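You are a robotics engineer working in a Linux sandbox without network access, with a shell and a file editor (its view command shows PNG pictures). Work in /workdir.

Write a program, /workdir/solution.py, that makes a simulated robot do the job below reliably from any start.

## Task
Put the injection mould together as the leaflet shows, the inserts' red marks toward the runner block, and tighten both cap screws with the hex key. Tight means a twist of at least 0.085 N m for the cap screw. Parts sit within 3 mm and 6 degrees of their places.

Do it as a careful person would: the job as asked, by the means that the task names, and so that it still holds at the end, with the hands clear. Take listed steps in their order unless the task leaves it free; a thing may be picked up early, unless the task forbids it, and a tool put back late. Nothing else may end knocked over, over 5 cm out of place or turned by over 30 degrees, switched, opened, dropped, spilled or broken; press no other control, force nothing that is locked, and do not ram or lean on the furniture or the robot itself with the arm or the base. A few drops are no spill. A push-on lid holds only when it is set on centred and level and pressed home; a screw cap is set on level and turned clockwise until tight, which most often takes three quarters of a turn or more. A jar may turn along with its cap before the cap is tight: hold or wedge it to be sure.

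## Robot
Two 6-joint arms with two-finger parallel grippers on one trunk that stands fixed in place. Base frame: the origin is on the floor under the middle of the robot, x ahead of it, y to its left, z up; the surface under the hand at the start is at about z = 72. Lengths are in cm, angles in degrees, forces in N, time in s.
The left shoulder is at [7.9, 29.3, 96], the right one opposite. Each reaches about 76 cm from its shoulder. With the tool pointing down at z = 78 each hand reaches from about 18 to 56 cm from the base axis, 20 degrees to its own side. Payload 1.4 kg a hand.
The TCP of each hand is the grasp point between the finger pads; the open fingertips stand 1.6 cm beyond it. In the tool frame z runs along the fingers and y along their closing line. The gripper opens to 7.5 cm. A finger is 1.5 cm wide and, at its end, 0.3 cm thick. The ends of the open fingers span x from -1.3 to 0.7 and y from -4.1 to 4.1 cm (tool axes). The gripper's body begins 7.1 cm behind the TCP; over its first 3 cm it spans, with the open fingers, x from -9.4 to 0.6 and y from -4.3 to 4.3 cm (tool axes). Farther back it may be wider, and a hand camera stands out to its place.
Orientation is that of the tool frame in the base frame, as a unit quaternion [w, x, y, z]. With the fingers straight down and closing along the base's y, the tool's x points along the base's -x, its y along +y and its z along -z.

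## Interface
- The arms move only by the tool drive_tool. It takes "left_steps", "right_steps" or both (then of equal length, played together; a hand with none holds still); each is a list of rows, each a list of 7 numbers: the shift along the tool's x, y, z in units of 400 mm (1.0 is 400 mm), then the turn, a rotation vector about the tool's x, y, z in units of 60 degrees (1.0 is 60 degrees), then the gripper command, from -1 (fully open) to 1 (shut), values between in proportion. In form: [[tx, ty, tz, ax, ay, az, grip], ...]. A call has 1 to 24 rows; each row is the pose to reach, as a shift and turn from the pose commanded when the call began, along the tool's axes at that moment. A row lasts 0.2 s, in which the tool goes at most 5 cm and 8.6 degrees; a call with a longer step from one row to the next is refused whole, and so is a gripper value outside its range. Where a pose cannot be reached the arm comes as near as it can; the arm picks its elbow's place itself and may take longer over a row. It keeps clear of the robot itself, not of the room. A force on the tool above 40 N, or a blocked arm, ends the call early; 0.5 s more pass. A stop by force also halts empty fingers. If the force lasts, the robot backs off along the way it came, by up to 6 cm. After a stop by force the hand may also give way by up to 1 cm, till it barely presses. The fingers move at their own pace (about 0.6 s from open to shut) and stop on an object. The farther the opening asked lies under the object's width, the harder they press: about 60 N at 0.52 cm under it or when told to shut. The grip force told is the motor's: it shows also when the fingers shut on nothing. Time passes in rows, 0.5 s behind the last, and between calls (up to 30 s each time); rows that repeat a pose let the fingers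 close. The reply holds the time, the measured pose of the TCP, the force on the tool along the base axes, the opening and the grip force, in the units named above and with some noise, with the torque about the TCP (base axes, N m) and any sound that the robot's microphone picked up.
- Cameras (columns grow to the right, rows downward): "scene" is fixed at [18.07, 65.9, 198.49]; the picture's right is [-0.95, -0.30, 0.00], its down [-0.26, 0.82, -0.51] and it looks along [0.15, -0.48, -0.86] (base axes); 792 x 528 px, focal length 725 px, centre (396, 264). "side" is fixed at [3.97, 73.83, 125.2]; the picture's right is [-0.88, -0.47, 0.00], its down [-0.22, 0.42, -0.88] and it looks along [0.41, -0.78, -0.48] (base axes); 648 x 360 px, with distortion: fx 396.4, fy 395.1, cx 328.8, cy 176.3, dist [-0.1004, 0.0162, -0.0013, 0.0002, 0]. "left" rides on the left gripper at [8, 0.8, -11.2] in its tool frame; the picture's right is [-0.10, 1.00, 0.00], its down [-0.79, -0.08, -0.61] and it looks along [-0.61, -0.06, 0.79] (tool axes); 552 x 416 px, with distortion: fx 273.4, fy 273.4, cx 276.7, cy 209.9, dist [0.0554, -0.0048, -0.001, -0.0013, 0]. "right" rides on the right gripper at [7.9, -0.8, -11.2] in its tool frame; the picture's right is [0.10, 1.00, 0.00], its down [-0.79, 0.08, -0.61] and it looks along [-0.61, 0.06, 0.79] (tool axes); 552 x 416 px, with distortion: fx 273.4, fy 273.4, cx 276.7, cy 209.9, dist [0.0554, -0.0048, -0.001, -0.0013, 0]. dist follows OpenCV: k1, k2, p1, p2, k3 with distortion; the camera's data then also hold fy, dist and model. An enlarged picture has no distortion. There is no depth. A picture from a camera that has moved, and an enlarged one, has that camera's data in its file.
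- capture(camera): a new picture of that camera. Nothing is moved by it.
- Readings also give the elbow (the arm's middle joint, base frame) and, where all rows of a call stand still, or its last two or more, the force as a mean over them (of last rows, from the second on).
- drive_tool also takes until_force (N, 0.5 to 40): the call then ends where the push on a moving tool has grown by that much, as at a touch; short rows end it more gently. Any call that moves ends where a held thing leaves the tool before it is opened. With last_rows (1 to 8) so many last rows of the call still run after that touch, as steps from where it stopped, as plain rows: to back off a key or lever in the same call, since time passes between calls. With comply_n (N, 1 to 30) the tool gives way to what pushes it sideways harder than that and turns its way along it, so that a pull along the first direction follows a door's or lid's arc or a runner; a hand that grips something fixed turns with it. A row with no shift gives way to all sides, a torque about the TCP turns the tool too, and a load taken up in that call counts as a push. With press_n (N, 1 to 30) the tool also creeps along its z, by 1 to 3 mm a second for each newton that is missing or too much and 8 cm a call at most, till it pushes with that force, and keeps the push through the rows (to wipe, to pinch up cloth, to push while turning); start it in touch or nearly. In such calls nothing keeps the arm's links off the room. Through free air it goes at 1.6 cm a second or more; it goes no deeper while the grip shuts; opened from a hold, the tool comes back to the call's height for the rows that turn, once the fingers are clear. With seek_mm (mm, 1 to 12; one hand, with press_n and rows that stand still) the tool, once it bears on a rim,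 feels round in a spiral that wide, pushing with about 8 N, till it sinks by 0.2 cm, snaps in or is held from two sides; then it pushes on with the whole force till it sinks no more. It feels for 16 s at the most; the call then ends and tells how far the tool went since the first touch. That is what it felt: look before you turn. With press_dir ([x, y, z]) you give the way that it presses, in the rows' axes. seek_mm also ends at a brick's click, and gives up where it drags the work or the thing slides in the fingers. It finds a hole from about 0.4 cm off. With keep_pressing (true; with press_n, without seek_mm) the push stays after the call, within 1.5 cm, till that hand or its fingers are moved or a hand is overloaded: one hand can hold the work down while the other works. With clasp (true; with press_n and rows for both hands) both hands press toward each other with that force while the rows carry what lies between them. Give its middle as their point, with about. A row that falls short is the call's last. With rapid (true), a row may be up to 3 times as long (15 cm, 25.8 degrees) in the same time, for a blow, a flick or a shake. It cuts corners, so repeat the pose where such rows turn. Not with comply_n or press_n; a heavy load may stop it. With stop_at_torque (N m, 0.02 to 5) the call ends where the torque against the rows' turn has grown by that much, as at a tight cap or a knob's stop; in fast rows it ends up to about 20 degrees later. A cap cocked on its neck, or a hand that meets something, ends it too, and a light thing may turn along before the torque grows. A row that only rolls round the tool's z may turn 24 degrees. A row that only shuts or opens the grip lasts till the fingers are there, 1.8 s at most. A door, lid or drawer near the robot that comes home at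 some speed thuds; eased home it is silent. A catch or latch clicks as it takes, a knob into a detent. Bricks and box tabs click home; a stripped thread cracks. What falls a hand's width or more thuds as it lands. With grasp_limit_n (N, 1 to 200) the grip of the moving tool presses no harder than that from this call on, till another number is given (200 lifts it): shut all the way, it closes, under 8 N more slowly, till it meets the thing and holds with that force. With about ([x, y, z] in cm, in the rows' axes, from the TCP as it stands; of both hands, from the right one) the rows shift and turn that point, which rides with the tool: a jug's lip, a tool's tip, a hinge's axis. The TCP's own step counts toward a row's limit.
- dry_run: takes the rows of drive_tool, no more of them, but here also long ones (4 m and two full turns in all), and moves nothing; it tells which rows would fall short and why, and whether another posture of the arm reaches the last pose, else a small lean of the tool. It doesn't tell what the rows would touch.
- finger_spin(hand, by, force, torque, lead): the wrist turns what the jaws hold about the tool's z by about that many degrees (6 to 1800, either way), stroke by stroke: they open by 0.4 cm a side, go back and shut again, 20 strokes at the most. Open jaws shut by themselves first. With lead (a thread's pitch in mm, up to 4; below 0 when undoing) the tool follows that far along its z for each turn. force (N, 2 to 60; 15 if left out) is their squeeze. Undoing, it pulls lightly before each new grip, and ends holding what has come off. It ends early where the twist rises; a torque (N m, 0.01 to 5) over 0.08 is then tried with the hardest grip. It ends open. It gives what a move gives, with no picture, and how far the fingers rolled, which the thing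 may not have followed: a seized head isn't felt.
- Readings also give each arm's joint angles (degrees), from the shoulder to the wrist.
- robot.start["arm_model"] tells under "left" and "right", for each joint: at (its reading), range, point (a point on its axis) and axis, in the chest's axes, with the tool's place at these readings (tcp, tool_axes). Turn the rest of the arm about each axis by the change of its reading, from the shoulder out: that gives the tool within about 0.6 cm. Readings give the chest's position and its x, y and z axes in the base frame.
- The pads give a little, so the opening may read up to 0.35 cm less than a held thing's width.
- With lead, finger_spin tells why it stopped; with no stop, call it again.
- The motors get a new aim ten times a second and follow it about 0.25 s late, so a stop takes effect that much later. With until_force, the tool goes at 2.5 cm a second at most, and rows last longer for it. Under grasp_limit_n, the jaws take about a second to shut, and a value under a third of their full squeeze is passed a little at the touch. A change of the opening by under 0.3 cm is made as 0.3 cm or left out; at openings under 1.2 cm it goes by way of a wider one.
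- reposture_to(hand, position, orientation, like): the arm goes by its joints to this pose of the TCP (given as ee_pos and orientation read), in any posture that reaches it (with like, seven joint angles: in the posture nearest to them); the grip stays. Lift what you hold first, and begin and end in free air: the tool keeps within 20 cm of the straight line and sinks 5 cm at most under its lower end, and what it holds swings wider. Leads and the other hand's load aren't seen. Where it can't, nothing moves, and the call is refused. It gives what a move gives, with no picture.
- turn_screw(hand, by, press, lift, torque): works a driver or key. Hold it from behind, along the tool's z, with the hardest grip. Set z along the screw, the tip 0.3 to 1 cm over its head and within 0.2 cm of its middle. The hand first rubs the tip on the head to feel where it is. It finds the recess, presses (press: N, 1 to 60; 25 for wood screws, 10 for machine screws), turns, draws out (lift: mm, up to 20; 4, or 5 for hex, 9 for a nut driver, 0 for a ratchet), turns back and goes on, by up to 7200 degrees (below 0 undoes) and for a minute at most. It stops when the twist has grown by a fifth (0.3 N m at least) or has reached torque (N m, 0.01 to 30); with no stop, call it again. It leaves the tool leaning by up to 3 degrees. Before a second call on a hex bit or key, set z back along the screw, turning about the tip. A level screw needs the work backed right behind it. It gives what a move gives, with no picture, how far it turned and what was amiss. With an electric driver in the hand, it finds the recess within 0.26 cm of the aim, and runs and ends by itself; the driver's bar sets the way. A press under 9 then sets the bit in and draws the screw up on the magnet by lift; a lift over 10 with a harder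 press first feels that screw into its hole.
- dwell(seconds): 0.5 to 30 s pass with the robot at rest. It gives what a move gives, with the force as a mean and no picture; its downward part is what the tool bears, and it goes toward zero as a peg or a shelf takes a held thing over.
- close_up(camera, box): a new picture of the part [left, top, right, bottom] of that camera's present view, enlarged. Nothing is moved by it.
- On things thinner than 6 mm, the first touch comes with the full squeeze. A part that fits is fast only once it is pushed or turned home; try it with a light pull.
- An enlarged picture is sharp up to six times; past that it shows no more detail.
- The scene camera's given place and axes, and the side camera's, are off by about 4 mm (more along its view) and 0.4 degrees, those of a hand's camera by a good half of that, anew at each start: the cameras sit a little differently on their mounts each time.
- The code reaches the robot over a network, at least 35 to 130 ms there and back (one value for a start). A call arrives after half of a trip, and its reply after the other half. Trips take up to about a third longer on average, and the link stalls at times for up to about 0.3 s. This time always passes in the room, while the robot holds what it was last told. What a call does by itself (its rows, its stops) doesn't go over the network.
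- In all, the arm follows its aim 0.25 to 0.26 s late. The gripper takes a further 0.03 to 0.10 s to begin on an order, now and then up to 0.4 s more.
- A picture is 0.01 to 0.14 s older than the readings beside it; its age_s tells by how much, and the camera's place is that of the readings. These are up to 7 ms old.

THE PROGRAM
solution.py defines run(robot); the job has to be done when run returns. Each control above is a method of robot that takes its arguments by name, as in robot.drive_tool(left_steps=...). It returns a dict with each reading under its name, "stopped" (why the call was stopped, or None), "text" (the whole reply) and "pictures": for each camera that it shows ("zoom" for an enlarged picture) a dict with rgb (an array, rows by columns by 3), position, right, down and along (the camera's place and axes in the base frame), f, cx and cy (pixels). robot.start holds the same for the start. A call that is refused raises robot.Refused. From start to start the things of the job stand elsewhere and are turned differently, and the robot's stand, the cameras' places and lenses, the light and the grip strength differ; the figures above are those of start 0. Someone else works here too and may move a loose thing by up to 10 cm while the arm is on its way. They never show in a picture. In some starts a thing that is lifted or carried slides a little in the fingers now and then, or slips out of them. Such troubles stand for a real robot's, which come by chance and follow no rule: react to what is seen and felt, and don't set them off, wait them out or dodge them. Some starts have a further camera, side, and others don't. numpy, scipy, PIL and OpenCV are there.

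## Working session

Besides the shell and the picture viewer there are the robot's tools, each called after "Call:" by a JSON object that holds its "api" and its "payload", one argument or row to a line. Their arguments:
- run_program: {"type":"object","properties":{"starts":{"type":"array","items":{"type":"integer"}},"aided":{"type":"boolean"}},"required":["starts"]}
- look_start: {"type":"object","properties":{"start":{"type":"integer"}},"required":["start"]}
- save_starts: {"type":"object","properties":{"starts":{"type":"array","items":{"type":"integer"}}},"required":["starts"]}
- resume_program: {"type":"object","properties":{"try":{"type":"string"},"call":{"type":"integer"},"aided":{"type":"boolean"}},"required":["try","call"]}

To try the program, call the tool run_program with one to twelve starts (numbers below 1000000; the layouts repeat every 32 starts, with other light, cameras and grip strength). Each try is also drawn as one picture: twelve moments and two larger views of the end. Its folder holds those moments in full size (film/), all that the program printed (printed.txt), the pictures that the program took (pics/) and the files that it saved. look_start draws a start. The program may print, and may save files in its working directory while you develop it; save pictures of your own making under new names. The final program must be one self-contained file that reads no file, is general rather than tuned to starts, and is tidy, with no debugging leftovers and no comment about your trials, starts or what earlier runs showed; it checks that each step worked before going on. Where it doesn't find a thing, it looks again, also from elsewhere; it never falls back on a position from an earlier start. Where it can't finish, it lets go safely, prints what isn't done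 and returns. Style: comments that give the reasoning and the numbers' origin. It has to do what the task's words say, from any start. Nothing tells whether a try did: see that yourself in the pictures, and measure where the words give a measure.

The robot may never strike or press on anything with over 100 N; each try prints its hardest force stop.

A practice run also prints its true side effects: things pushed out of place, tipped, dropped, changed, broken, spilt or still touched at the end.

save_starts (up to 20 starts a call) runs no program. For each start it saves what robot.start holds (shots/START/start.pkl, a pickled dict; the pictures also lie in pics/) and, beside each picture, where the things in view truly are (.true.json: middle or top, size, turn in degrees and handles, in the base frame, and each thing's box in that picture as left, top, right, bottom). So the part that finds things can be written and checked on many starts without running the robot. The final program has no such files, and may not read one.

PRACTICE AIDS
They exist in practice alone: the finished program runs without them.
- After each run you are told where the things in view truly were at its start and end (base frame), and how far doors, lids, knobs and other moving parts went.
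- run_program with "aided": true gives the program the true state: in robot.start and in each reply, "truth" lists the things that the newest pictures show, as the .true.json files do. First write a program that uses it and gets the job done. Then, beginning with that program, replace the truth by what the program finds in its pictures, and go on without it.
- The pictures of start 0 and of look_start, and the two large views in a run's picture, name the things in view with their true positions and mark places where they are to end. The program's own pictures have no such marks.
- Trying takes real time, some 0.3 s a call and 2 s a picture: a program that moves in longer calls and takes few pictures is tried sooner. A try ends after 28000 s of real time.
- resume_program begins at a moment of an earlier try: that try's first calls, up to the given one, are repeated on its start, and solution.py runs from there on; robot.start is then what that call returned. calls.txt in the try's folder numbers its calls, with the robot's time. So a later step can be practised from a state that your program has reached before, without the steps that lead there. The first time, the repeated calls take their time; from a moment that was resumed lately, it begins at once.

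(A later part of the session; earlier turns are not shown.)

```bash
cd /workdir; cat src/60_handling.py
```

```text
# ---------------------------------------------------------------- taking a part and putting it somewhere

def raised(T, rise=HOVER):
    return shift(0, 0, rise) @ T


def slide(arm, T, step=0.6):
    # Friction and sag leave the hand within 0.7 cm. To go on from farther off could drag the mould along.
    arm.arrive(arm.line(T, step), 1.3)


def rise(arm, height=HOVER):
    slide(arm, raised(arm.tool(), height), 0.8)


def close_in(arm, T, locate, sideways, height):
    """Brings the pads to their place at T(), looking again after every step."""
    lag, blocked, stuck, floor = np.zeros(3), 0, 0, arm.floor.copy()
    for count in range(14):
        # Joints that break loose in jumps could go to and fro for ever, so it gets less particular.
        miss, before, ease = arm.miss(T(), PADS), arm.q, 1 + max(count - 2, 0) / 4
        if blocked < 2 and (abs(miss[2]) > min(height * ease, 0.5) or norm(miss[:2]) > 0.5 or abs(miss[3]) > 5):
            target = shift(lag) @ T()
            slide(arm, target)
            lag = np.clip(0.5 * lag + 0.6 * arm.miss(target, PADS)[:3], -0.3, 0.3) / ease
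            blocked += miss[2] < -height and arm.tool()[2, 3] > arm.tool(before)[2, 3] - 0.04     # a fingertip is on the table
        elif stuck < 3 and arm.nudge(miss[[0, 1, 3]], arm.sweep(PADS)[[0, 1, 3]], (min(sideways * ease, 0.3), 2.0)):
            stuck = stuck + 1 if np.abs(arm.q - before)[3:].max() < 0.04 else 0
        else:
            break
        locate()
    if stuck > 1:        # what held the wrist was not its own friction
        arm.floor = floor
    if norm(arm.miss(T(), PADS)[:3]) > 0.6:
        raise Setback(f"the {arm.name} hand doesn't get to its place")


def reach_round(bench, part, move):
    """Puts the open fingers round a part. It is measured anew after every step of the hand."""
    arm, G = move.arm, move.approach
    part.T = move.begin
    arm.set_grip(move.opening[0])
    bench.go(arm, raised(part.T @ G))
    bench.look(arm)

    def locate(doubt=0.15):
        # A picture tells little of distance and tilt. So that these can't drift, each fit begins with the tilt
        # that the part was found with, and where its line of sight passes closest by the place that it was found at.
        middle, turned = at(move.begin, part.kind.middle), rotvec(part.T[:3, :3] @ move.begin[:3, :3].T) * Z
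        off, sight, tie = part.middle() - middle, part.middle() - arm.camera()[:3, 3], weights(0.3, 0.3, 0.1)
        part.T = shift(off - sight * (sight @ tie @ off) / (sight @ tie @ sight)) @ turn_about(middle, rot(turned)) @ move.begin
        view = arm.picture(part.points(), 3.3 * doubt + 0.5)
        if not any(bench.track(view, part, resting_doubt(part, d, 12 * d, 0.1)) for d in (doubt, 2 * doubt)):
            if view.hidden(part.points(), bench.fixtures[1:] + bench.lying_about(part)).mean() < 0.7:
                raise Setback(f"the {part.kind.name} isn't where it was")
            bench.look(arm)      # behind another thing, it is reached by the station's marks
    locate(0.3)
    # First to where the fingertips are just over the part, then down round it.
    over = part.points()[:, 2].max() + 0.45 - at(part.T @ G, [(0.6, 0, 1.6), (-0.5, 0, 1.6)])[:, 2].min()
    close_in(arm, lambda: raised(part.T @ G, over), locate, 0.15, 0.4)
    close_in(arm, lambda: part.T @ G, locate, 0.12, 0.13)


def take(bench, part, move):
    arm, G = move.arm, move.grasp.G
    reach_round(bench, part, move)
    arm.set_grip(0)
    if abs(arm.opening - move.grasp.width + 0.1) > 0.3:
        raise Setback(f"the fingers didn't close on the {part.kind.name}")
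    # Closing centres the part and turns it square to the pads; the rest stays as it was seen.
    off = twist(inv(shift(PADS)) @ inv(arm.tool()) @ part.T @ G @ shift(PADS)) * (1, 0, 1, 0, 1, 0)
    arm.held, arm.held_width = part, arm.opening
    arm.grasp = arm.gripped = shift(PADS) @ from_twist(off) @ inv(shift(PADS)) @ inv(G)
    rise(arm)
    if not bench.measure_grasp(arm, arm.picture(at(arm.tool() @ arm.grasp, part.kind.points), 0.8)):
        raise Setback(f"the {part.kind.name} isn't held as it should be")


def watch(bench, arm):
    """A picture that shows both the held part and what is under it."""
    points = at(arm.tool() @ arm.grasp, arm.held.kind.points)
    bench.measure_grasp(arm, bench.look(arm, np.r_[points, points - Z], 3.0))


def line_up(bench, arm, T, within):
    """Brings the held part to where the shoulder alone will lower it onto T, and tells how far that
    is. On a straight way down the joints break loose one after another, and the part strays by
    2 or 3 mm; a single joint's arc is slanted, but sure."""
    lag, touch, stuck, floor = np.zeros(3), 0.0, 0, arm.floor.copy()
    for _ in range(18):
        foot, held, before = arm.grasp[:3, 3], arm.held, arm.q
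        sweep, miss = arm.sweep(foot), arm.miss(T @ inv(arm.grasp), foot)
        slant = sweep[:3, 1] / sweep[2, 1]
        landing = np.array([[1, 0, -slant[0], 0], [0, 1, -slant[1], 0], [0, 0, 0, 1]])
        gap = held.points()[:, 2].min() - T[2, 3] - touch
        if stuck > 2 and gap < 0.45:      # the wrist doesn't budge: the part is lower than it seems, and touches
            touch, gap, stuck, arm.floor = touch + gap, 0, 0, floor.copy()
        if gap < 0.2:
            back_off(arm, 0.5 - gap)
        elif gap > 1.05 or norm((landing @ miss)[:2]) > 0.6 or angle_between(held.T[:3, 2], T[:3, 2]) > 2.5:
            target = shift((0.6 + touch) * slant + lag) @ T @ inv(arm.grasp)
            if gap < 0.6:
                back_off(arm, 0.9 - gap)
            slide(arm, target)
            lag = 0.5 * lag + 0.6 * arm.miss(target, foot)[:3]
        elif arm.nudge(landing @ miss, landing @ sweep, within):
            stuck = stuck + 1 if np.abs(arm.q - before)[3:].max() < 0.04 else 0
        else:
            break
        watch(bench, arm)
    return -miss[2] - touch


def shaken(arm, aims, size, roll=0.0):
    """The aims with a circling of the wrist laid over them, by so many degrees more than its friction."""
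    phase = np.arange(len(aims))[:, None] * np.pi / 4 - (0, np.pi / 2, 0)
    circling = np.clip(1.42 * np.cos(phase * (1, 1, 1.5)), -1, 1) * (arm.friction()[3:] + np.c_[size]) * (1, 1, roll)
    return aims + np.pad(circling, ((0, 0), (3, 0)))


def shoulder_aims(arm, rise):
    """Aims with which the shoulder alone raises the fingertips so far."""
    step = rise / arm.sweep(PADS)[2, 1]
    return arm.q + np.outer(np.sign(step) * arm.friction()[1] + step * np.array([0.3, 0.6, 1, 1]), np.eye(6)[1])


def dip(arm, gap, force):
    """Aims that lower the held part across a gap by the shoulder alone, and press it down lightly."""
    aims = shoulder_aims(arm, -gap - 0.1)
    aims[-1] -= force * arm.sweep(arm.grasp[:3, 3])[2] / RAD / 100 * SOFTNESS * (0, 1, 1, 1, 1, 0)
    return aims


def try_rim(arm, gap, roll):
    """Sets the held part on a rim. The wrist then circles more and more, so that the part slides
    round till it drops in, and the arm follows it down a little."""
    aims = dip(arm, gap, 2.0)
    lower = aims[-1] + arm.joints(raised(arm.tool(), -0.7)) - arm.q
    lower[2] += np.sign(lower[2] - aims[-1, 2]) * arm.friction()[2]
    circles = np.r_[np.tile(aims[-1], (16, 1)), np.linspace(aims[-1], lower, 8)]
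    arm.drive([*aims, *shaken(arm, circles, np.r_[np.linspace(0.1, 0.8, 16), np.full(8, 0.3)], roll), lower])


def back_off(arm, height):
    """Up by the shoulder alone. It breaks loose in steps of some millimetres, or not at once."""
    begin = arm.tool()[2, 3]
    for more in (0, 0.15, 0.3, 0.5):
        left = height - (arm.tool()[2, 3] - begin)
        if left > 0.4 * height:
            arm.drive(shoulder_aims(arm, left + more))


def press_down(arm, T, roll):
    """Lowers the held part along its guide to a little under T, shaking it so that it can't wedge."""
    path = arm.line(raised(T, -0.5) @ inv(arm.grasp), 0.2)
    aims = np.r_[path, np.tile(path[-1], (6, 1))] + np.sign(path[-1] - arm.q) * arm.friction() * (0, 1, 1, 0, 0, 0)
    arm.drive([*shaken(arm, aims, np.full(len(aims), 0.1), roll), aims[-1]])


def let_go(arm, opening):
    part, arm.held = arm.held, None
    part.T = arm.tool() @ arm.grasp
    arm.drive([arm.q])
    arm.set_grip(opening)
    rise(arm)


def seat(bench, arm, goal, rims):
    """Lowers the held part into its place, past the rims: the heights over that place at which it can catch."""
    part, rims = arm.held, list(rims)
    top, roll = rims[-1], 0.0 if part.kind.round else 1.0
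    within = (0.05, 3.0 if part.kind.round or part.kind is KEY else min(0.35, 2.5 / part.kind.radius))
    misses, presses, error, aside = 0, 0, np.zeros(3), np.zeros(3)
    watch(bench, arm)
    while misses < 7:
        if rims:
            target = raised(goal, rims[0])
            try_rim(arm, line_up(bench, arm, shift(error + aside) @ target, within), roll)
            watch(bench, arm)
            off = part.T[:3, 3] - target[:3, 3]
            if off[2] - error[2] < -min(0.4, 0.6 * rims[0]):
                rims, aside = rims[1:], np.zeros(3)
                continue
            # It rests on the rim, so its height is known: what the picture says beyond that is an error
            # along the line of sight. The next try aims against the miss, and a little round about.
            sight = part.T[:3, 3] - arm.camera()[:3, 3]
            error = sight / sight[2] * np.clip(off[2], -0.3, min(0.15 * (misses + 1), 0.5))
            missed, misses = (off - error - aside) * (1, 1, 0), misses + 1
            aside = -0.5 * unit(missed) * min(norm(missed), 0.2) + 0.06 * (misses > 1) * (rot(110 * misses * Z) @ X)
        elif part.T[2, 3] - goal[2, 3] - error[2] < (0.1, 0.2, 0.3, top - 0.45)[presses]:
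            return
        elif presses < 3:
            press_down(arm, goal, roll)
            presses += 1
            watch(bench, arm)
        else:
            rise(arm, 1.5)
            rims, misses, presses = [top], misses + 1, 0
            watch(bench, arm)
    raise Setback(f"the {part.kind.name} doesn't go in")


def fit_in(bench, move, rims):
    arm, part, goal = move.arm, move.arm.held, move.end
    bench.go(arm, raised(goal, rims[0] + 2) @ inv(arm.grasp))
    bench.look(arm)
    seat(bench, arm, goal, rims)
    let_go(arm, move.opening[1])
    bench.look(arm)
    part.T = goal = raised(goal, -part.kind.drop)
    seen = bench.track(bench.look(arm, part.points(), 1.5), part, spread(0.03, 0.03, 0.2, 0.5, 0.5, 0.7))
    if not seen or norm(part.T[:3, 3] - goal[:3, 3]) > 0.25:
        raise Setback(f"the {part.kind.name} isn't in its place")


def lay_down(bench, move):
    arm, part = move.arm, move.arm.held
    bench.go(arm, raised(move.end) @ inv(arm.grasp))
    bench.look(arm)
    if not bench.measure_grasp(arm, arm.picture(at(arm.tool() @ arm.grasp, part.kind.points), 0.8)):
        raise Setback(f"the {part.kind.name} isn't held as it should be")
    slide(arm, raised(move.end, 0.3) @ inv(arm.grasp))
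    bench.look(arm)
    now, then = (at(T, part.kind.points)[:, 2].min() for T in (arm.tool() @ arm.grasp, move.end))
    arm.drive(dip(arm, now - then, 1.5))
    let_go(arm, move.opening[1])
    part.T = shift(*(part.T[:2, 3] - move.end[:2, 3]), 0) @ move.end
    bench.look(arm)
    if not bench.track(arm.picture(part.points()), part, resting_doubt(part, 0.2, 4)) or part.match < 0.65:
        raise Setback(f"the {part.kind.name} didn't stay as it was laid")


def put_aside(bench, move):
    """Lays the held part down on the mat, wherever the grasp that it is in allows."""
    arm, part = move.arm, move.arm.held
    if move.grasp is WORKING_GRASP:
        return lay_down(bench, move)
    places = stopovers(bench, part, 8) + ([] if part.kind.homes else [move.begin])
    poses = (np.reshape(places, (-1, 1, 4, 4)) @ part.kind.turns).reshape(-1, 4, 4)
    costs, around = pose_costs(arm, poses @ move.grasp.G), Surroundings(bench, arm)
    for k in np.argsort(costs)[:60]:
        cramped, opening = hand_room(around, poses[k] @ move.grasp.G, move.grasp.width)
        if costs[k] + cramped < NEVER:
            return lay_down(bench, Move(arm, move.grasp, move.begin, poses[k], (opening, opening), False))
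    raise Setback(f"there is no room for laying the {part.kind.name} down")
```

```bash
cd /workdir; cat src/65_screws.py src/70_job.py
```

```text
# ---------------------------------------------------------------- running the screws down and tightening them

THREAD = 360 * (SCREW_START - SCREW_HOME) / 0.1       # degrees to go, at a pitch of 1 mm
LIGHT_GRIP = 9       # N; the pads then slip on a screw's head at about 0.035 N m, well under "tight"


def recess_angle(bench, view, screw):
    """The heading of the flats in a screw's recess, or None if they don't show. The recess's
    far walls and floor have edges in six directions, so the picture's slopes are averaged sixfold."""
    before = screw.T
    if not bench.track(view, screw, spread(0.08, 0.08, 0.2, 0.3, 0.3, 1)):
        return None
    top, screw.T = at(screw.T, SCREW_LENGTH * Z), before
    x, y = np.meshgrid(*[np.linspace(-0.4, 0.4, 65)] * 2)
    grid = np.dstack([x, y, 0 * x])
    grey = view.sample(view.project(top + grid.reshape(-1, 3)).reshape(65, 65, 2)).mean(2)
    slope = np.dstack(np.gradient(cv2.GaussianBlur(grey, (0, 0), 1.2))) @ (1j, 1)
    far = grid @ unit((top - view.T[:3, 3]) * (1, 1, 0)) > -0.05
    weight = np.abs(slope) ** 2 * far * (np.hypot(x, y) < 0.26)
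    mean = (weight * np.exp(6j * np.angle(slope))).sum() / (weight.sum() + 1e-9)
    return np.angle(mean) / RAD / 6 if abs(mean) > 0.25 else None


def clockwise_turns(bench, arm, T, G, every=1):
    """The longest run of turns of the pose T about its z, 5 degrees apart and clockwise, in which
    the tool at G is within reach and the arm is clear of all. It begins at one of every so many."""
    turns = np.array([T @ turn(angle * Z) for angle in range(240, -181, -5)])
    around, spare = Surroundings(bench, arm, alone=True), np.array([4, 4, 1.5, 4, 4, 4])
    free = [(np.abs(q - (LOWEST + HIGHEST) / 2) < (HIGHEST - LOWEST) / 2 - spare).all() and q[2] > 36
            and min(around.room(arm.joints(raised(tool, 2)), 1.0, load=False)) > 0.5
            for tool, q in zip(turns @ G, arm.joints(turns @ G))] + [False]
    return max((turns[k:free.index(False, k)] for k in range(0, len(turns), every)), key=len)


def odd_steps(most):
    """How many 5-degree steps make the longest odd multiple of 30 degrees that is no more than so many."""
    return int(most - 6) // 12 * 12 + 6


def finger_stroke(bench, arm, screw):
    """The tool's poses for one stroke, the fingertips just over the plate. A far screw needs a leaning hand.
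    A stroke is an odd multiple of 30 degrees, so that the hexagon shows whether the screw has followed."""
    best = []
    for lean in (0, 15, 25, 35):
        G = Grasp(1.0, 0.18 + 0.3 * np.sin(lean * RAD), (0.3 if lean else 0.05, 0, 1.6), lean=-lean).G
        turns = clockwise_turns(bench, arm, shift(*screw.T[:2, 3], PLATE_TOP), G)
        count = odd_steps(len(turns) - 1) + 1
        if count > len(best):
            best = turns[(len(turns) - count) // 2:][:count] @ G
    if len(best) == 0:
        raise Setback("a cap screw is out of reach")
    return best


def look_into(bench, arm, screw, tool):
    """Brings the hand over a screw, and tells the heading of its flats."""
    try:
        bench.go(arm, raised(tool, 2.5))
    except Setback as setback:
        print(setback)
        return None
    bench.look(arm)
    return recess_angle(bench, arm.picture(screw.points()), screw)


def twirl(bench, arm, screw, stroke, force):
    """One stroke of the fingers on a screw's head. False if they didn't get hold of it."""
    def locate():
        bench.look(arm, at(screw.T, circle(0.5, SCREW_LENGTH)), 3.0)
    held = False
    try:
        if norm(arm.miss(raised(stroke[0], 2.5), PADS)[:3]) > 2:
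            return False
        close_in(arm, lambda: raised(stroke[0], 1.3), locate, 0.25, 0.5)
        close_in(arm, lambda: stroke[0], locate, 0.3, 0.13)
        arm.set_grip(0, grasp_limit_n=force)
        arm.drive([arm.q] * 2)
        held = abs(arm.opening - 0.95) < 0.2
        if held:
            arm.follow(arm.joints(stroke[1:]))
    except Setback as setback:
        print(setback)
    arm.set_grip(2.0, grasp_limit_n=200)
    rise(arm, 2.5)
    return held


def run_down(bench):
    """Turns both screws in with the fingertips, and leaves the last 35 to 95 degrees to the key. They stand beyond
    the inserts that carry the plate, so one that got far ahead would lever it up: the one behind is turned next."""
    arm, screws = bench.arms[1], [p for p in bench.parts if p.kind is SCREW]
    strokes = {screw: finger_stroke(bench, arm, screw) for screw in screws}
    turned, hitches, last = dict.fromkeys(screws, 0), dict.fromkeys(screws, 0), dict.fromkeys(screws, (None, 0))
    arm.set_grip(2.0)
    while screws:
        screw = min(screws, key=turned.get)
        flats, (before, asked) = look_into(bench, arm, screw, strokes[screw][0]), last[screw]
        lost = 0 if None in (flats, before) else wrap(flats - before + asked, 60)
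        stuck = abs(lost) > 20
        turned[screw] -= asked if stuck else lost
        hitches[screw] += stuck
        screw.T = shift(*screw.T[:2, 3], SCREW_START - turned[screw] / 3600)
        steps = odd_steps(min(len(strokes[screw]) - 1, (THREAD - 35 - turned[screw]) / 5))
        if steps < 0 or (stuck and turned[screw] > THREAD - 300):
            screws.remove(screw)
        elif hitches[screw] > 5:
            raise Setback("a cap screw doesn't run down")
        elif twirl(bench, arm, screw, strokes[screw][:steps + 1], LIGHT_GRIP + 3 * hitches[screw]):
            last[screw] = flats, 5 * steps
            turned[screw] += 5 * steps
        else:
            last[screw] = None, 0
            hitches[screw] += 1


def key_thickness(bench, arm):
    """How much thicker than its shape the held key looks. The camera looks between the jaws,
    so this grows by 0.04 cm as the hexagon rolls onto its corners there."""
    view = arm.picture(at(arm.tool() @ arm.grasp, [0 * Z, 3.5 * Z]), 0.3)
    if not bench.measure_grasp(arm, view):
        raise Setback("the hex key isn't held as it should be")
    return 2 * view.outlines[0].swell / view.scale(arm.held.T[:3, 3])


def draw_key_out(arm, head):
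    """A key that is wound up binds in the recess. It is turned back by its play of 5 degrees, and shaken out."""
    for back in (5.0, 1.5, 1.0):
        slide(arm, turn_about(head, rot(back * Z)) @ arm.tool())
        path = arm.line(raised(arm.tool(), 1.3), 0.12)
        aims = path + np.sign(path[-1] - arm.q) * arm.friction() * (0, 1, 1, 0, 0, 0)
        arm.drive([*shaken(arm, aims, np.full(len(aims), 0.1)), aims[-1]])
        if (arm.tool() @ arm.grasp)[2, 3] > head[2] + 0.2:
            return rise(arm, 1.5)
    raise Setback("the hex key is stuck in a screw")


def work_key(bench, arm, screw, flats):
    """Turns a screw in with the held key, stroke by stroke, till the key rolls in the jaws. The arm can't feel
    so small a twist, but the hardest grip gives way at about 0.23 N m, over twice "tight", and that shows.
    Returns the heading that the screw's flats would have if the key had not rolled."""
    head, thin, narrow = at(screw.T, SCREW_LENGTH * Z), None, arm.opening
    for _ in range(8):
        floor = pose(rot(wrap(flats - 30, 60) * Z), head - RECESS_DEPTH * Z)
        turns = clockwise_turns(bench, arm, floor, inv(arm.grasp), 12)
        if len(turns) < 5:
            raise Setback("a cap screw is out of the key's reach")
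        bench.go(arm, raised(turns[0], 2) @ inv(arm.grasp))
        bench.look(arm)
        seat(bench, arm, turns[0], [RECESS_DEPTH])
        if norm(arm.held.T[:2, 3] - head[:2]) > 0.45:
            raise Setback("the hex key has missed the screw")
        thin, rolled = key_thickness(bench, arm) if thin is None else thin, 0
        pressed = raised(arm.tool(), -0.6)       # by about 2.5 N
        for step in range(1, len(turns)):
            arm.follow([arm.joints(turn_about(head, rot(-5 * step * Z)) @ pressed)])
            wider = abs(key_thickness(bench, arm) - thin) > 0.022 or arm.opening - narrow > 0.03
            rolled = rolled + 1 if wider else 0
            if rolled == 2:
                break
        flats = heading(arm.held.T[:3, 0]) + 30
        draw_key_out(arm, head)
        if rolled:
            return flats
    raise Setback("a cap screw doesn't get tight")
# ---------------------------------------------------------------- the job

# The leaflet's steps: the kind of part, its place, and the heights over that at which it can catch on the way in.
STEPS = ([(BRASS, shift(0, 0, 0.5), [1.1]), (RUNNER, pose(rot(90 * Z), (0, 0, POCKET_FLOOR)), [2.3, 1.2])]
         + [(INSERT, pose(rot(90 * side * Z), (0, 3.6 * side, POCKET_FLOOR)), [1.2]) for side in (-1, 1)]
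         + [(CORE, shift(*hole, 2.6), [1.2]) for hole in CORE_HOLES]
         + [(PILLAR, shift(*hole, 0.6), [2.2]) for hole in PILLAR_HOLES]
         + [(PLATE, shift(0, 0, INSERT_TOP), [2.2])]
         + [(SCREW, shift(*hole, SCREW_START + SCREW.drop), [PLATE_TOP - SCREW_START - SCREW.drop]) for hole in SCREW_HOLES]
         + [(BUSH, shift(0, 0, INSERT_TOP), [1.4]), (RING, shift(0, 0, PLATE_TOP), [1.4])])


def get_ready(bench):
    """Finds the station, measures each hand's camera against the plain mat, and looks the table over."""
    find_station(bench)
    for arm in bench.arms[::-1]:
        for count in range(6):
            if look_toward(bench, np.array([-6.0, 15 * arm.side, 0]), 2.5 * count, [arm]):
                measured = bench.measure_mount(arm)
                if bench.look(arm).located and measured:
                    break
        if not arm.located:
            raise Setback(f"the {arm.name} hand's camera doesn't make out the station")
    search(bench, lambda: not bench.missing(), np.zeros(3))


def free_hand(bench, move):
    """Leaves the hand empty, open and clear. Tells whether it laid its part down in good order."""
    arm = move.arm
    if arm.held is not None:
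        try:
            rise(arm)
            put_aside(bench, move)
            return True
        except Setback as setback:
            print(setback)
    with suppress(Setback):
        if arm.held is not None:      # it isn't let fall, but lowered onto what is under it
            skin = at(arm.tool() @ arm.grasp, arm.held.kind.skin)
            arm.follow(arm.line(raised(arm.tool(), (support(bench, skin) - skin[:, 2]).max()), 0.6))
            arm.held.T = arm.tool() @ arm.grasp
    arm.held = None
    with suppress(Setback):
        arm.set_grip(max(move.opening))
        if min(Surroundings(bench, arm).room(arm.q, arm.opening)) < 2.5:
            rise(arm)
    return False


def seen_in_mould(bench, part, goal):
    """Looks from another side whether a part is in its place after all, or has stuck on its way in."""
    arm = look_toward(bench, at(goal, part.kind.middle), 2.5, bench.arms)
    if arm is None or not bench.look(arm).located:
        return False
    part.T, points, fits = None, at(goal, part.kind.points), []
    view = bench.look(arm, np.r_[points, points + 2 * Z], 1.5)
    for height in (0, 0.6, 1.2, 1.8):
        part.T = raised(goal, height)
        if bench.track(view, part, spread(0.05, 0.05, 0.3, 2, 2, 2)) and part.match > 0.65:
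            fits.append((part.match, part.T))
    if fits:
        part.T = max(fits, key=lambda f: f[0])[1]
    return bool(fits)


def find_again(bench, kind, near):
    search(bench, lambda: all(p.kind is not kind for p in bench.missing()), near * (1, 1, 0))


def recover(bench, part, move):
    """After a setback: frees the hand, and finds out anew where the part is."""
    if free_hand(bench, move):
        return
    near, goal = part.middle(), raised(move.end, -part.kind.drop)
    if move.last and norm(near - at(goal, part.kind.middle)) < 4 and seen_in_mould(bench, part, goal):
        return
    part.T, part.lost = None, True
    detect(bench, move.arm, bench.look(move.arm), 0.76)
    find_again(bench, part.kind, near)


def lies_at(part, goal):
    """Whether a part is at this pose, as closely as the task asks."""
    return any(norm(off[:3]) < 0.3 and norm(off[3:] * (1, 1, not part.kind.round)) < 6
               for off in map(twist, inv(goal) @ part.T @ part.kind.turns))


def bring(bench, kind, goal, finish):
    """Carries a part of this kind to the goal, by way of the mat if it needs another hand
    or grasp. finish(move) sets it down there. Returns the part."""
    def loose():
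        return [p for p in bench.lying_about() if p.kind is kind and not p.fitted]
    shunned, doubted = [], False
    for _ in range(12):
        if not loose() and not search(bench, loose, goal[:3, 3]):
            raise Setback(f"no {kind.name} is to be found")
        plans = [(moves, p) for p in loose() for moves in [plan_moves(bench, p, goal, shunned)] if moves]
        if not plans and doubted:
            raise Setback(f"the {kind.name} is out of reach")
        if not plans:       # it may have been seen wrongly
            part, doubted = loose()[0], True
            near, part.T, part.lost = part.middle(), None, True
            find_again(bench, kind, near)
            continue
        (move, *_), part = min(plans, key=lambda plan: len(plan[0]))
        try:
            take(bench, part, move)
            if move.last:
                finish(move)
                return part
            lay_down(bench, move)
            shunned = []
        except Setback as setback:
            print(setback)
            shunned.append((move.arm, move.grasp))
            recover(bench, part, move)
            if part.T is not None and lies_at(part, raised(goal, -kind.drop)):
                return part
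    raise Setback(f"the {kind.name} couldn't be brought to its place")


def assemble(bench, kind, goal, rims):
    part = bring(bench, kind, goal, lambda move: fit_in(bench, move, rims))
    # It stands level on its seat; only its play sideways is taken from the pictures.
    goal = raised(goal, -kind.drop)
    off = min(map(twist, inv(goal) @ part.T @ kind.turns), key=norm)
    part.T, part.fitted = goal @ from_twist(off * (1, 1, 0, 0, 0, 1)), True


def key_on_rests(bench):
    """Sees to it that the key lies on its rests, and returns its pose there."""
    key = bench.parts[-1]
    if key.T is None:
        search(bench, lambda: key.T is not None, KEY_HOME[:3, 3])
    if key.T is None or (np.abs(twist(inv(KEY_HOME) @ key.T)) > (0.9, 0.5, 1.0, 8, 10, 12)).any():
        bring(bench, KEY, KEY_HOME, lambda move: lay_down(bench, move))
    return KEY_HOME @ from_twist(twist(inv(KEY_HOME) @ key.T) * (1, 0, 1, 0, 1, 0))


def tighten(bench, screw):
    """Tightens a screw with the key. Having rolled in the jaws, the key has to be taken anew from its rests
    for more work. The screw is tight once its flats show that it has stayed behind the turning hand."""
    arm, key, unrolled = bench.arms[1], bench.parts[-1], None
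    stroke = finger_stroke(bench, arm, screw)
    for count in range(7):
        move = Move(arm, WORKING_GRASP, key_on_rests(bench), KEY_HOME, (1.9, 1.9), True)
        flats = look_into(bench, arm, screw, stroke[(len(stroke) // 2 + 7 * count) % len(stroke)])
        if flats is None:
            continue
        if unrolled is not None and 7 < (flats - unrolled) % 60 < 45:
            return
        try:
            unrolled = None
            take(bench, key, move)
            unrolled = work_key(bench, arm, screw, flats)
            lay_down(bench, move)
        except Setback as setback:
            print(setback)
            recover(bench, key, move)
    raise Setback("a cap screw couldn't be tightened")


def work_plan(bench):
    """The job's steps in their order: what each is called, what does it, and whether later ones depend on it."""
    steps = [("looking the table over", lambda: get_ready(bench), True)]
    for step in STEPS:
        if step[0] is BUSH:
            steps.append(("running the cap screws down", lambda: run_down(bench), True))
        steps.append((f"fitting a {step[0].name}", functools.partial(assemble, bench, *step), True))
    steps += [("tightening a cap screw", functools.partial(tighten, bench, p), False) for p in bench.parts if p.kind is SCREW]
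    return steps + [("laying the hex key on its rests", lambda: key_on_rests(bench), False)]


def work_through(bench, steps):
    undone = []
    while steps:
        name, step, needed = steps.pop(0)
        try:
            step()
        except Setback as setback:
            print(setback)
            undone.append(name)
            if needed:
                break
    for arm in bench.arms:
        with suppress(Setback):
            bench.park(arm)
    undone += [name for name, _, _ in steps]
    print("Not done: " + "; ".join(undone) if undone else "The mould is together, and both cap screws are tight.")


def run(robot):
    bench = Bench(robot)
    work_through(bench, work_plan(bench))
```

```bash
cd /workdir; cat dev/rec.py | head -170; ls runs/040_start1; grep -n "=== STEP\|PRINT\|CHECKPOINT" runs/040_start1/log.txt | tail -50
```

```text
# dev: helpers for experiments on the robot
from lib import *
import lib,os,types
def truth_origin(robot):
    b=[t for t in robot.start['truth'] if t['name']=='brass sprue pin'][0]['centre'];return np.array([b[0]-2,b[1]-25.1,72.8])
from t_plan import truth_parts,KINDS
_log=open('log.txt','w',buffering=1) if '/runs/' in os.getcwd() else sys.stdout
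def log(*a): print(*a,file=_log)
EVENTS=[];SEEN=set()
def _print(*a): log('PRINT',*a);EVENTS.append(' '.join(map(str,a)))
lib.print=_print
class Counted:
    """robot proxy: counts calls"""
    def __init__(s,robot,n=0): s.r=robot;s.n=n;s.start=robot.start;s.Refused=robot.Refused;s.time=0;s.most=1e9
    def __getattr__(s,name):
        f=getattr(s.r,name)
        def g(**k):
            assert s.n<s.most,'call limit'
            r=f(**k);s.n+=1;s.time=r.get('time',s.time);s.last=r
            if r.get('stopped'): log('    STOP',name,r['stopped'])
            odd=[l for l in r.get('text','').split('\n') if l and not l.startswith(('time','left_','right_','chest')) and 'of its own' not in l]
            odd=[l for l in odd if l[:25] not in SEEN or any(w in l.lower() for w in('crack','thud','click','hear','sound'))]
            for l in odd: SEEN.add(l[:25]);log('    TEXT',s.n,l[:200])
            return r
        return g
_n=[0];VIEWS=[];MOVES=[]
def snap(view,tag,extra=(),**meta):
    os.makedirs('dbg',exist_ok=True);_n[0]+=1
    im=draw(view,list(getattr(view,'outlines',[]))+list(extra));cv2.putText(im,f'{_n[0]} {tag}',(4,im.shape[0]-6),0,.45,(0,255,0),1,cv2.LINE_AA)
    cv2.imwrite(f'dbg/{_n[0]:04d}_{tag.split()[0]}.jpg',im)
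    if meta: VIEWS.append(dict(n=_n[0],T=view.T,call=getattr(view,'call',None),hiders=[h.T for h in view.hiders],**meta))
def _patch():
    look,track,jerk,follow,picture=Bench.look,Bench.track,Arm.jerk,Arm.follow,Arm.picture
    def picture2(arm,*a,**k):
        v=picture(arm,*a,**k);v.call=arm.robot.n;v.opening=arm.opening;v.arm=arm.name;return v
    def look2(b,arm,*a,**k):
        p=arm.tool()@shift(0,0,2);v=look(b,arm,*a,**k);v.look_outlines=getattr(v,'outlines',[]);v.outlines=[]
        n=sum(len(o.uv) for o in v.look_outlines);g=sum(o.good.sum() for o in v.look_outlines if hasattr(o,'good'))
        if not a: snap(v,f'look {v.located}',v.look_outlines,kind=None,ok=v.located,opening=arm.opening)
        log(f'  look {"" if a else "#%d"%_n[0]} {arm.name} t={b.robot.time} ok={v.located} {g}/{n}',twist(inv(p)@arm.tool()@shift(0,0,2)))
        return v
    def track2(b,view,part,doubt,*a,**k):
        T=part.T;ok=track(b,view,part,doubt,*a,**k);d=twist(inv(T)@part.T)
        snap(view,f'track {part.kind.name} {ok} {part.match:.2f}',getattr(view,'look_outlines',[]),kind=part.kind.name,P=part.T,ok=ok,match=part.match,opening=getattr(view,'opening',0),held=any(a.held is part for a in b.arms))
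        log(f'  track #{_n[0]} {part.kind.name} {ok} {part.match:.2f}/{part.seen}',d);return ok
    def jerk2(a,change):
        q=a.q;jerk(a,change);log('    jerk',change[-3:],'->',a.q-q)
    def follow2(a,path,**k):
        q=a.q;ff=np.sign(np.array(list(path))[-1]-q)*a.friction();r=follow(a,path,**k);path=np.array(list(path));t=a.tool(path[-1])
        MOVES.append((a.name,a.held.kind.name if a.held else None,q,path,a.q,0,ff-a.sag(a.q)))
        log('    follow',len(path),path[-1]-q,'err',a.q-path[-1],'tip',(a.tool()[:3,3]-t[:3,3]));return r
    Bench.look,Bench.track,Arm.jerk,Arm.follow,Arm.picture=look2,track2,jerk2,follow2,picture2
_patch()
def finish():
    pickle.dump(MOVES,open('moves.pkl','wb'));pickle.dump(VIEWS,open('views.pkl','wb'))
def aided_bench(robot):
    O=truth_origin(robot);b=Bench(Counted(robot))
    for a in b.arms: a.base=shift(-O)
    b.parts=truth_parts(robot.start['truth'],O)
    for p in b.parts:
        if p.kind is BRASS: p.T=shift(2,25.1,.4)
        if p.kind is PILLAR: p.T=shift(*min(PILLAR_RACK_HOLES,key=lambda h:abs(h[1]-p.T[1,3])),.4)
        if p.kind is BUSH: p.T=shift(-7.5,-30.5,1.17)
    for a in b.arms: b.park(a)
    for a in b.arms: log('mount',b.measure_mount(a),twist(a.mount));b.look(a)
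    b.O=O;return b,O
def checkpoint(b,name):
    """state without robot, kinds by name"""
    arms=[{k:(b.parts.index(v) if k=='held' and v is not None else v) for k,v in a.__dict__.items() if k!='robot'} for a in b.arms]
    parts=[{**{k:v for k,v in p.__dict__.items() if k not in('shape','kind','only_view')},'kind':p.kind.name} for p in b.parts]
    pickle.dump(dict(arms=arms,parts=parts,n=b.robot.n,O=getattr(b,'O',None)),open(f'cp_{name}.pkl','wb'));log('CHECKPOINT',name,'call',b.robot.n)
def restore(robot,run,name):
    d=pickle.load(open(f'/workdir/runs/{run}/cp_{name}.pkl','rb'));c=Counted(robot,d['n']);c.start=start(0);b=Bench(c);b.O=d['O']
    kinds={k.name:k for k in lib.__dict__.values() if isinstance(k,Kind)}
    b.parts=[]
    for p in d['parts']:
        q=Part(kinds[p.pop('kind')]);q.__dict__.update(p);b.parts.append(q)
    for a,s in zip(b.arms,d['arms']):
        a.__dict__.update(s)
        if a.held is not None: a.held=b.parts[a.held]
        if '/runs/' in os.getcwd():
            q=a.q;a.read(robot.start);assert np.abs(a.q-q).max()<3,('replay differs',a.q-q)
    c.time=robot.start['time']
    return b
def trace(*names):
    for n in names:
        def w(fn,n):
            def g(*a,**k):
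                log('>',n,*[x.kind.name for x in a if isinstance(x,Part)]);r=fn(*a,**k)
                arm=[x for x in a if isinstance(x,Arm)]
                if arm and arm[0].held is not None: T=arm[0].tool()@arm[0].grasp;log('<',n,T[:3,3],rotvec(swing(Z,T[:3,2]))[:2],round(heading(T[:3,0]),1),arm[0].reply[arm[0].name+'_force'],'t',arm[0].reply['time'])
                return r
            return g
        f=w(getattr(lib,n),n);setattr(lib,n,f);globals()[n]=f
_cert=lib.certainty
def _cert2(b,v,p):
    c=_cert(b,v,p);log(f'    certainty {p.kind.name} {c:.2f} match {p.match:.2f}',p.middle());return c
lib.certainty=_cert2
def compare(b,i):
    """found parts against the saved truth of this layout"""
    O=origin(i%32)+[0,0,72.8];out=[]
    for p in b.lying_about():
        tr=[t for t in truth(i%32) if t['name']==p.kind.name and 'centre' in t]
        if not tr or p.kind is KEY: continue
        t=min(tr,key=lambda t:norm(np.array(t['centre'])-O-p.middle()));d=p.middle()-(np.array(t['centre'])-O);tilt=angle_between(Z,p.T[:3,2])
        if p.kind.round and p.kind not in(SCREW,BUSH,RING): tilt=min(tilt,180-tilt);t['tilt']=min(t['tilt'],180-t['tilt'])
        yaw=wrap(heading(p.T[:3,0])-t['yaw']) if p.kind is INSERT else 0
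        log('PART',p.kind.name,p.middle(),d,round(tilt),t['tilt'],round(yaw))
        if norm(d)>.6 or abs(tilt-t['tilt'])>8 or abs(yaw)>8: out.append(f"{p.kind.name} off {d} tilt {tilt:.0f}/{t['tilt']} yaw {yaw:.0f}")
    return out
def start_number():
    return int(os.getcwd().split('start')[-1].split('_')[0])
def crash():
    import traceback;t=traceback.format_exc();log(t);return 'CRASH '+' | '.join(l.strip() for l in t.splitlines()[-4:] if '^^' not in l)
def limit(b,n): b.robot.most=b.robot.n+n

def dev_run(robot,run=None,name=None,stop=None,most=4500):
    """the whole job with logs and checkpoints, or its rest from a checkpoint"""
    b=restore(robot,run,name) if run else Bench(Counted(robot));limit(b,most);out=''
    if 'truth' in robot.start and not run: b.O=truth_origin(robot)
    def wrapped(k,step):
        def f():
            log('=== STEP',k,step[0],'t',b.robot.time,'call',b.robot.n,'cpu',round(time.process_time()));step[1]()
            if k==0: EVENTS.extend(compare(b,start_number()))
            checkpoint(b,str(k))
        return step[0],f,step[2]
    steps=[wrapped(k,s) for k,s in enumerate(work_plan(b))][int(name)+1 if run else 0:stop]
    try: work_through(b,steps)
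    except Exception: out=crash()
    finally: finish();log('END t',b.robot.time,'cpu',time.process_time());print(out,[e[:70] for e in EVENTS[:8]+EVENTS[8:][-2:]],len(EVENTS))
_pm=lib.plan_moves
def _pm2(b,p,*a):
    m=_pm(b,p,*a);log('PLAN',p.kind.name,p.middle(),None if m is None else [(x.arm.name,p.kind.grasps.index(x.grasp),round(angle_between(-Z,(x.begin@x.approach)[:3,2])),x.opening,x.end[:3,3],'skew' if not np.allclose(x.approach,x.grasp.G) else '') for x in m]);return m
lib.plan_moves=_pm2
def _tr(r): return [(t['centre'],t['yaw']) for t in r.get('truth',[]) if t['name']=='cap screw']
_kt,_li=lib.key_thickness,lib.look_into
def _kt2(b,a):
    w=_kt(b,a);T=a.held.T;log('KEY',round(heading(T[:3,0]),1),T[:3,3],'open',a.opening,'w %.3f'%w,(a.aim-a.q)[3:],_tr(b.robot.last));return w
def _li2(b,a,s,t):
    f=_li(b,a,s,t);log('FLATS',s.T[:3,3],f,_tr(b.robot.last));return f
lib.key_thickness,lib.look_into=_kt2,_li2
calls.txt
cp_0.pkl
cp_1.pkl
cp_10.pkl
cp_11.pkl
cp_12.pkl
cp_13.pkl
cp_14.pkl
cp_15.pkl
cp_16.pkl
cp_17.pkl
cp_18.pkl
cp_2.pkl
cp_21.pkl
cp_3.pkl
cp_4.pkl
cp_5.pkl
cp_6.pkl
cp_7.pkl
cp_8.pkl
cp_9.pkl
dbg
film
film.png
log.txt
moves.pkl
pics
printed.txt
solution.py
views.pkl
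741:=== STEP 6 fitting a core pin t 416.7 call 349 cpu 38
801:CHECKPOINT 6 call 393
802:=== STEP 7 fitting a core pin t 461.3 call 393 cpu 42
847:CHECKPOINT 7 call 428
848:=== STEP 8 fitting a core pin t 505.0 call 428 cpu 45
924:CHECKPOINT 8 call 495
925:=== STEP 9 fitting a guide pillar t 596.2 call 495 cpu 50
978:CHECKPOINT 9 call 536
979:=== STEP 10 fitting a guide pillar t 640.4 call 536 cpu 52
1054:CHECKPOINT 10 call 602
1055:=== STEP 11 fitting a guide pillar t 720.2 call 602 cpu 56
1131:CHECKPOINT 11 call 673
1132:=== STEP 12 fitting a guide pillar t 808.1 call 673 cpu 60
1177:CHECKPOINT 12 call 711
1178:=== STEP 13 fitting a mould plate t 857.1 call 711 cpu 62
1244:CHECKPOINT 13 call 772
1245:=== STEP 14 fitting a cap screw t 936.5 call 772 cpu 65
1324:CHECKPOINT 14 call 847
1325:=== STEP 15 fitting a cap screw t 1031.8 call 847 cpu 70
1410:CHECKPOINT 15 call 927
1411:=== STEP 16 running the cap screws down t 1117.2 call 927 cpu 73
1626:CHECKPOINT 16 call 1203
1627:=== STEP 17 fitting a sprue bush t 1579.2 call 1203 cpu 82
1669:CHECKPOINT 17 call 1238
1670:=== STEP 18 fitting a locating ring t 1624.2 call 1238 cpu 84
1742:CHECKPOINT 18 call 1302
1743:=== STEP 19 tightening a cap screw t 1700.9 call 1302 cpu 87
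1749:PRINT no free way for the right arm
1765:PRINT no free way for the right arm
1805:PRINT no free way for the right arm
1827:PRINT the fingers didn't close on the hex key
1878:PRINT the right hand doesn't get to its place
1906:PRINT the fingers didn't close on the hex key
2095:PRINT no free way for the right arm
2111:PRINT no free way for the right arm
2127:PRINT no free way for the right arm
2138:PRINT a cap screw couldn't be tightened
2139:=== STEP 20 tightening a cap screw t 1958.1 call 1547 cpu 102
2145:PRINT no free way for the right arm
2161:PRINT no free way for the right arm
2180:PRINT no free way for the right arm
2196:PRINT no free way for the right arm
2212:PRINT no free way for the right arm
2244:PRINT the hex key isn't where it was
2442:PRINT the fingers didn't close on the hex key
2603:PRINT the fingers didn't close on the hex key
3298:PRINT a cap screw couldn't be tightened
3299:=== STEP 21 laying the hex key on its rests t 2616.1 call 2171 cpu 179
3300:CHECKPOINT 21 call 2171
3302:PRINT Not done: tightening a cap screw; tightening a cap screw
```

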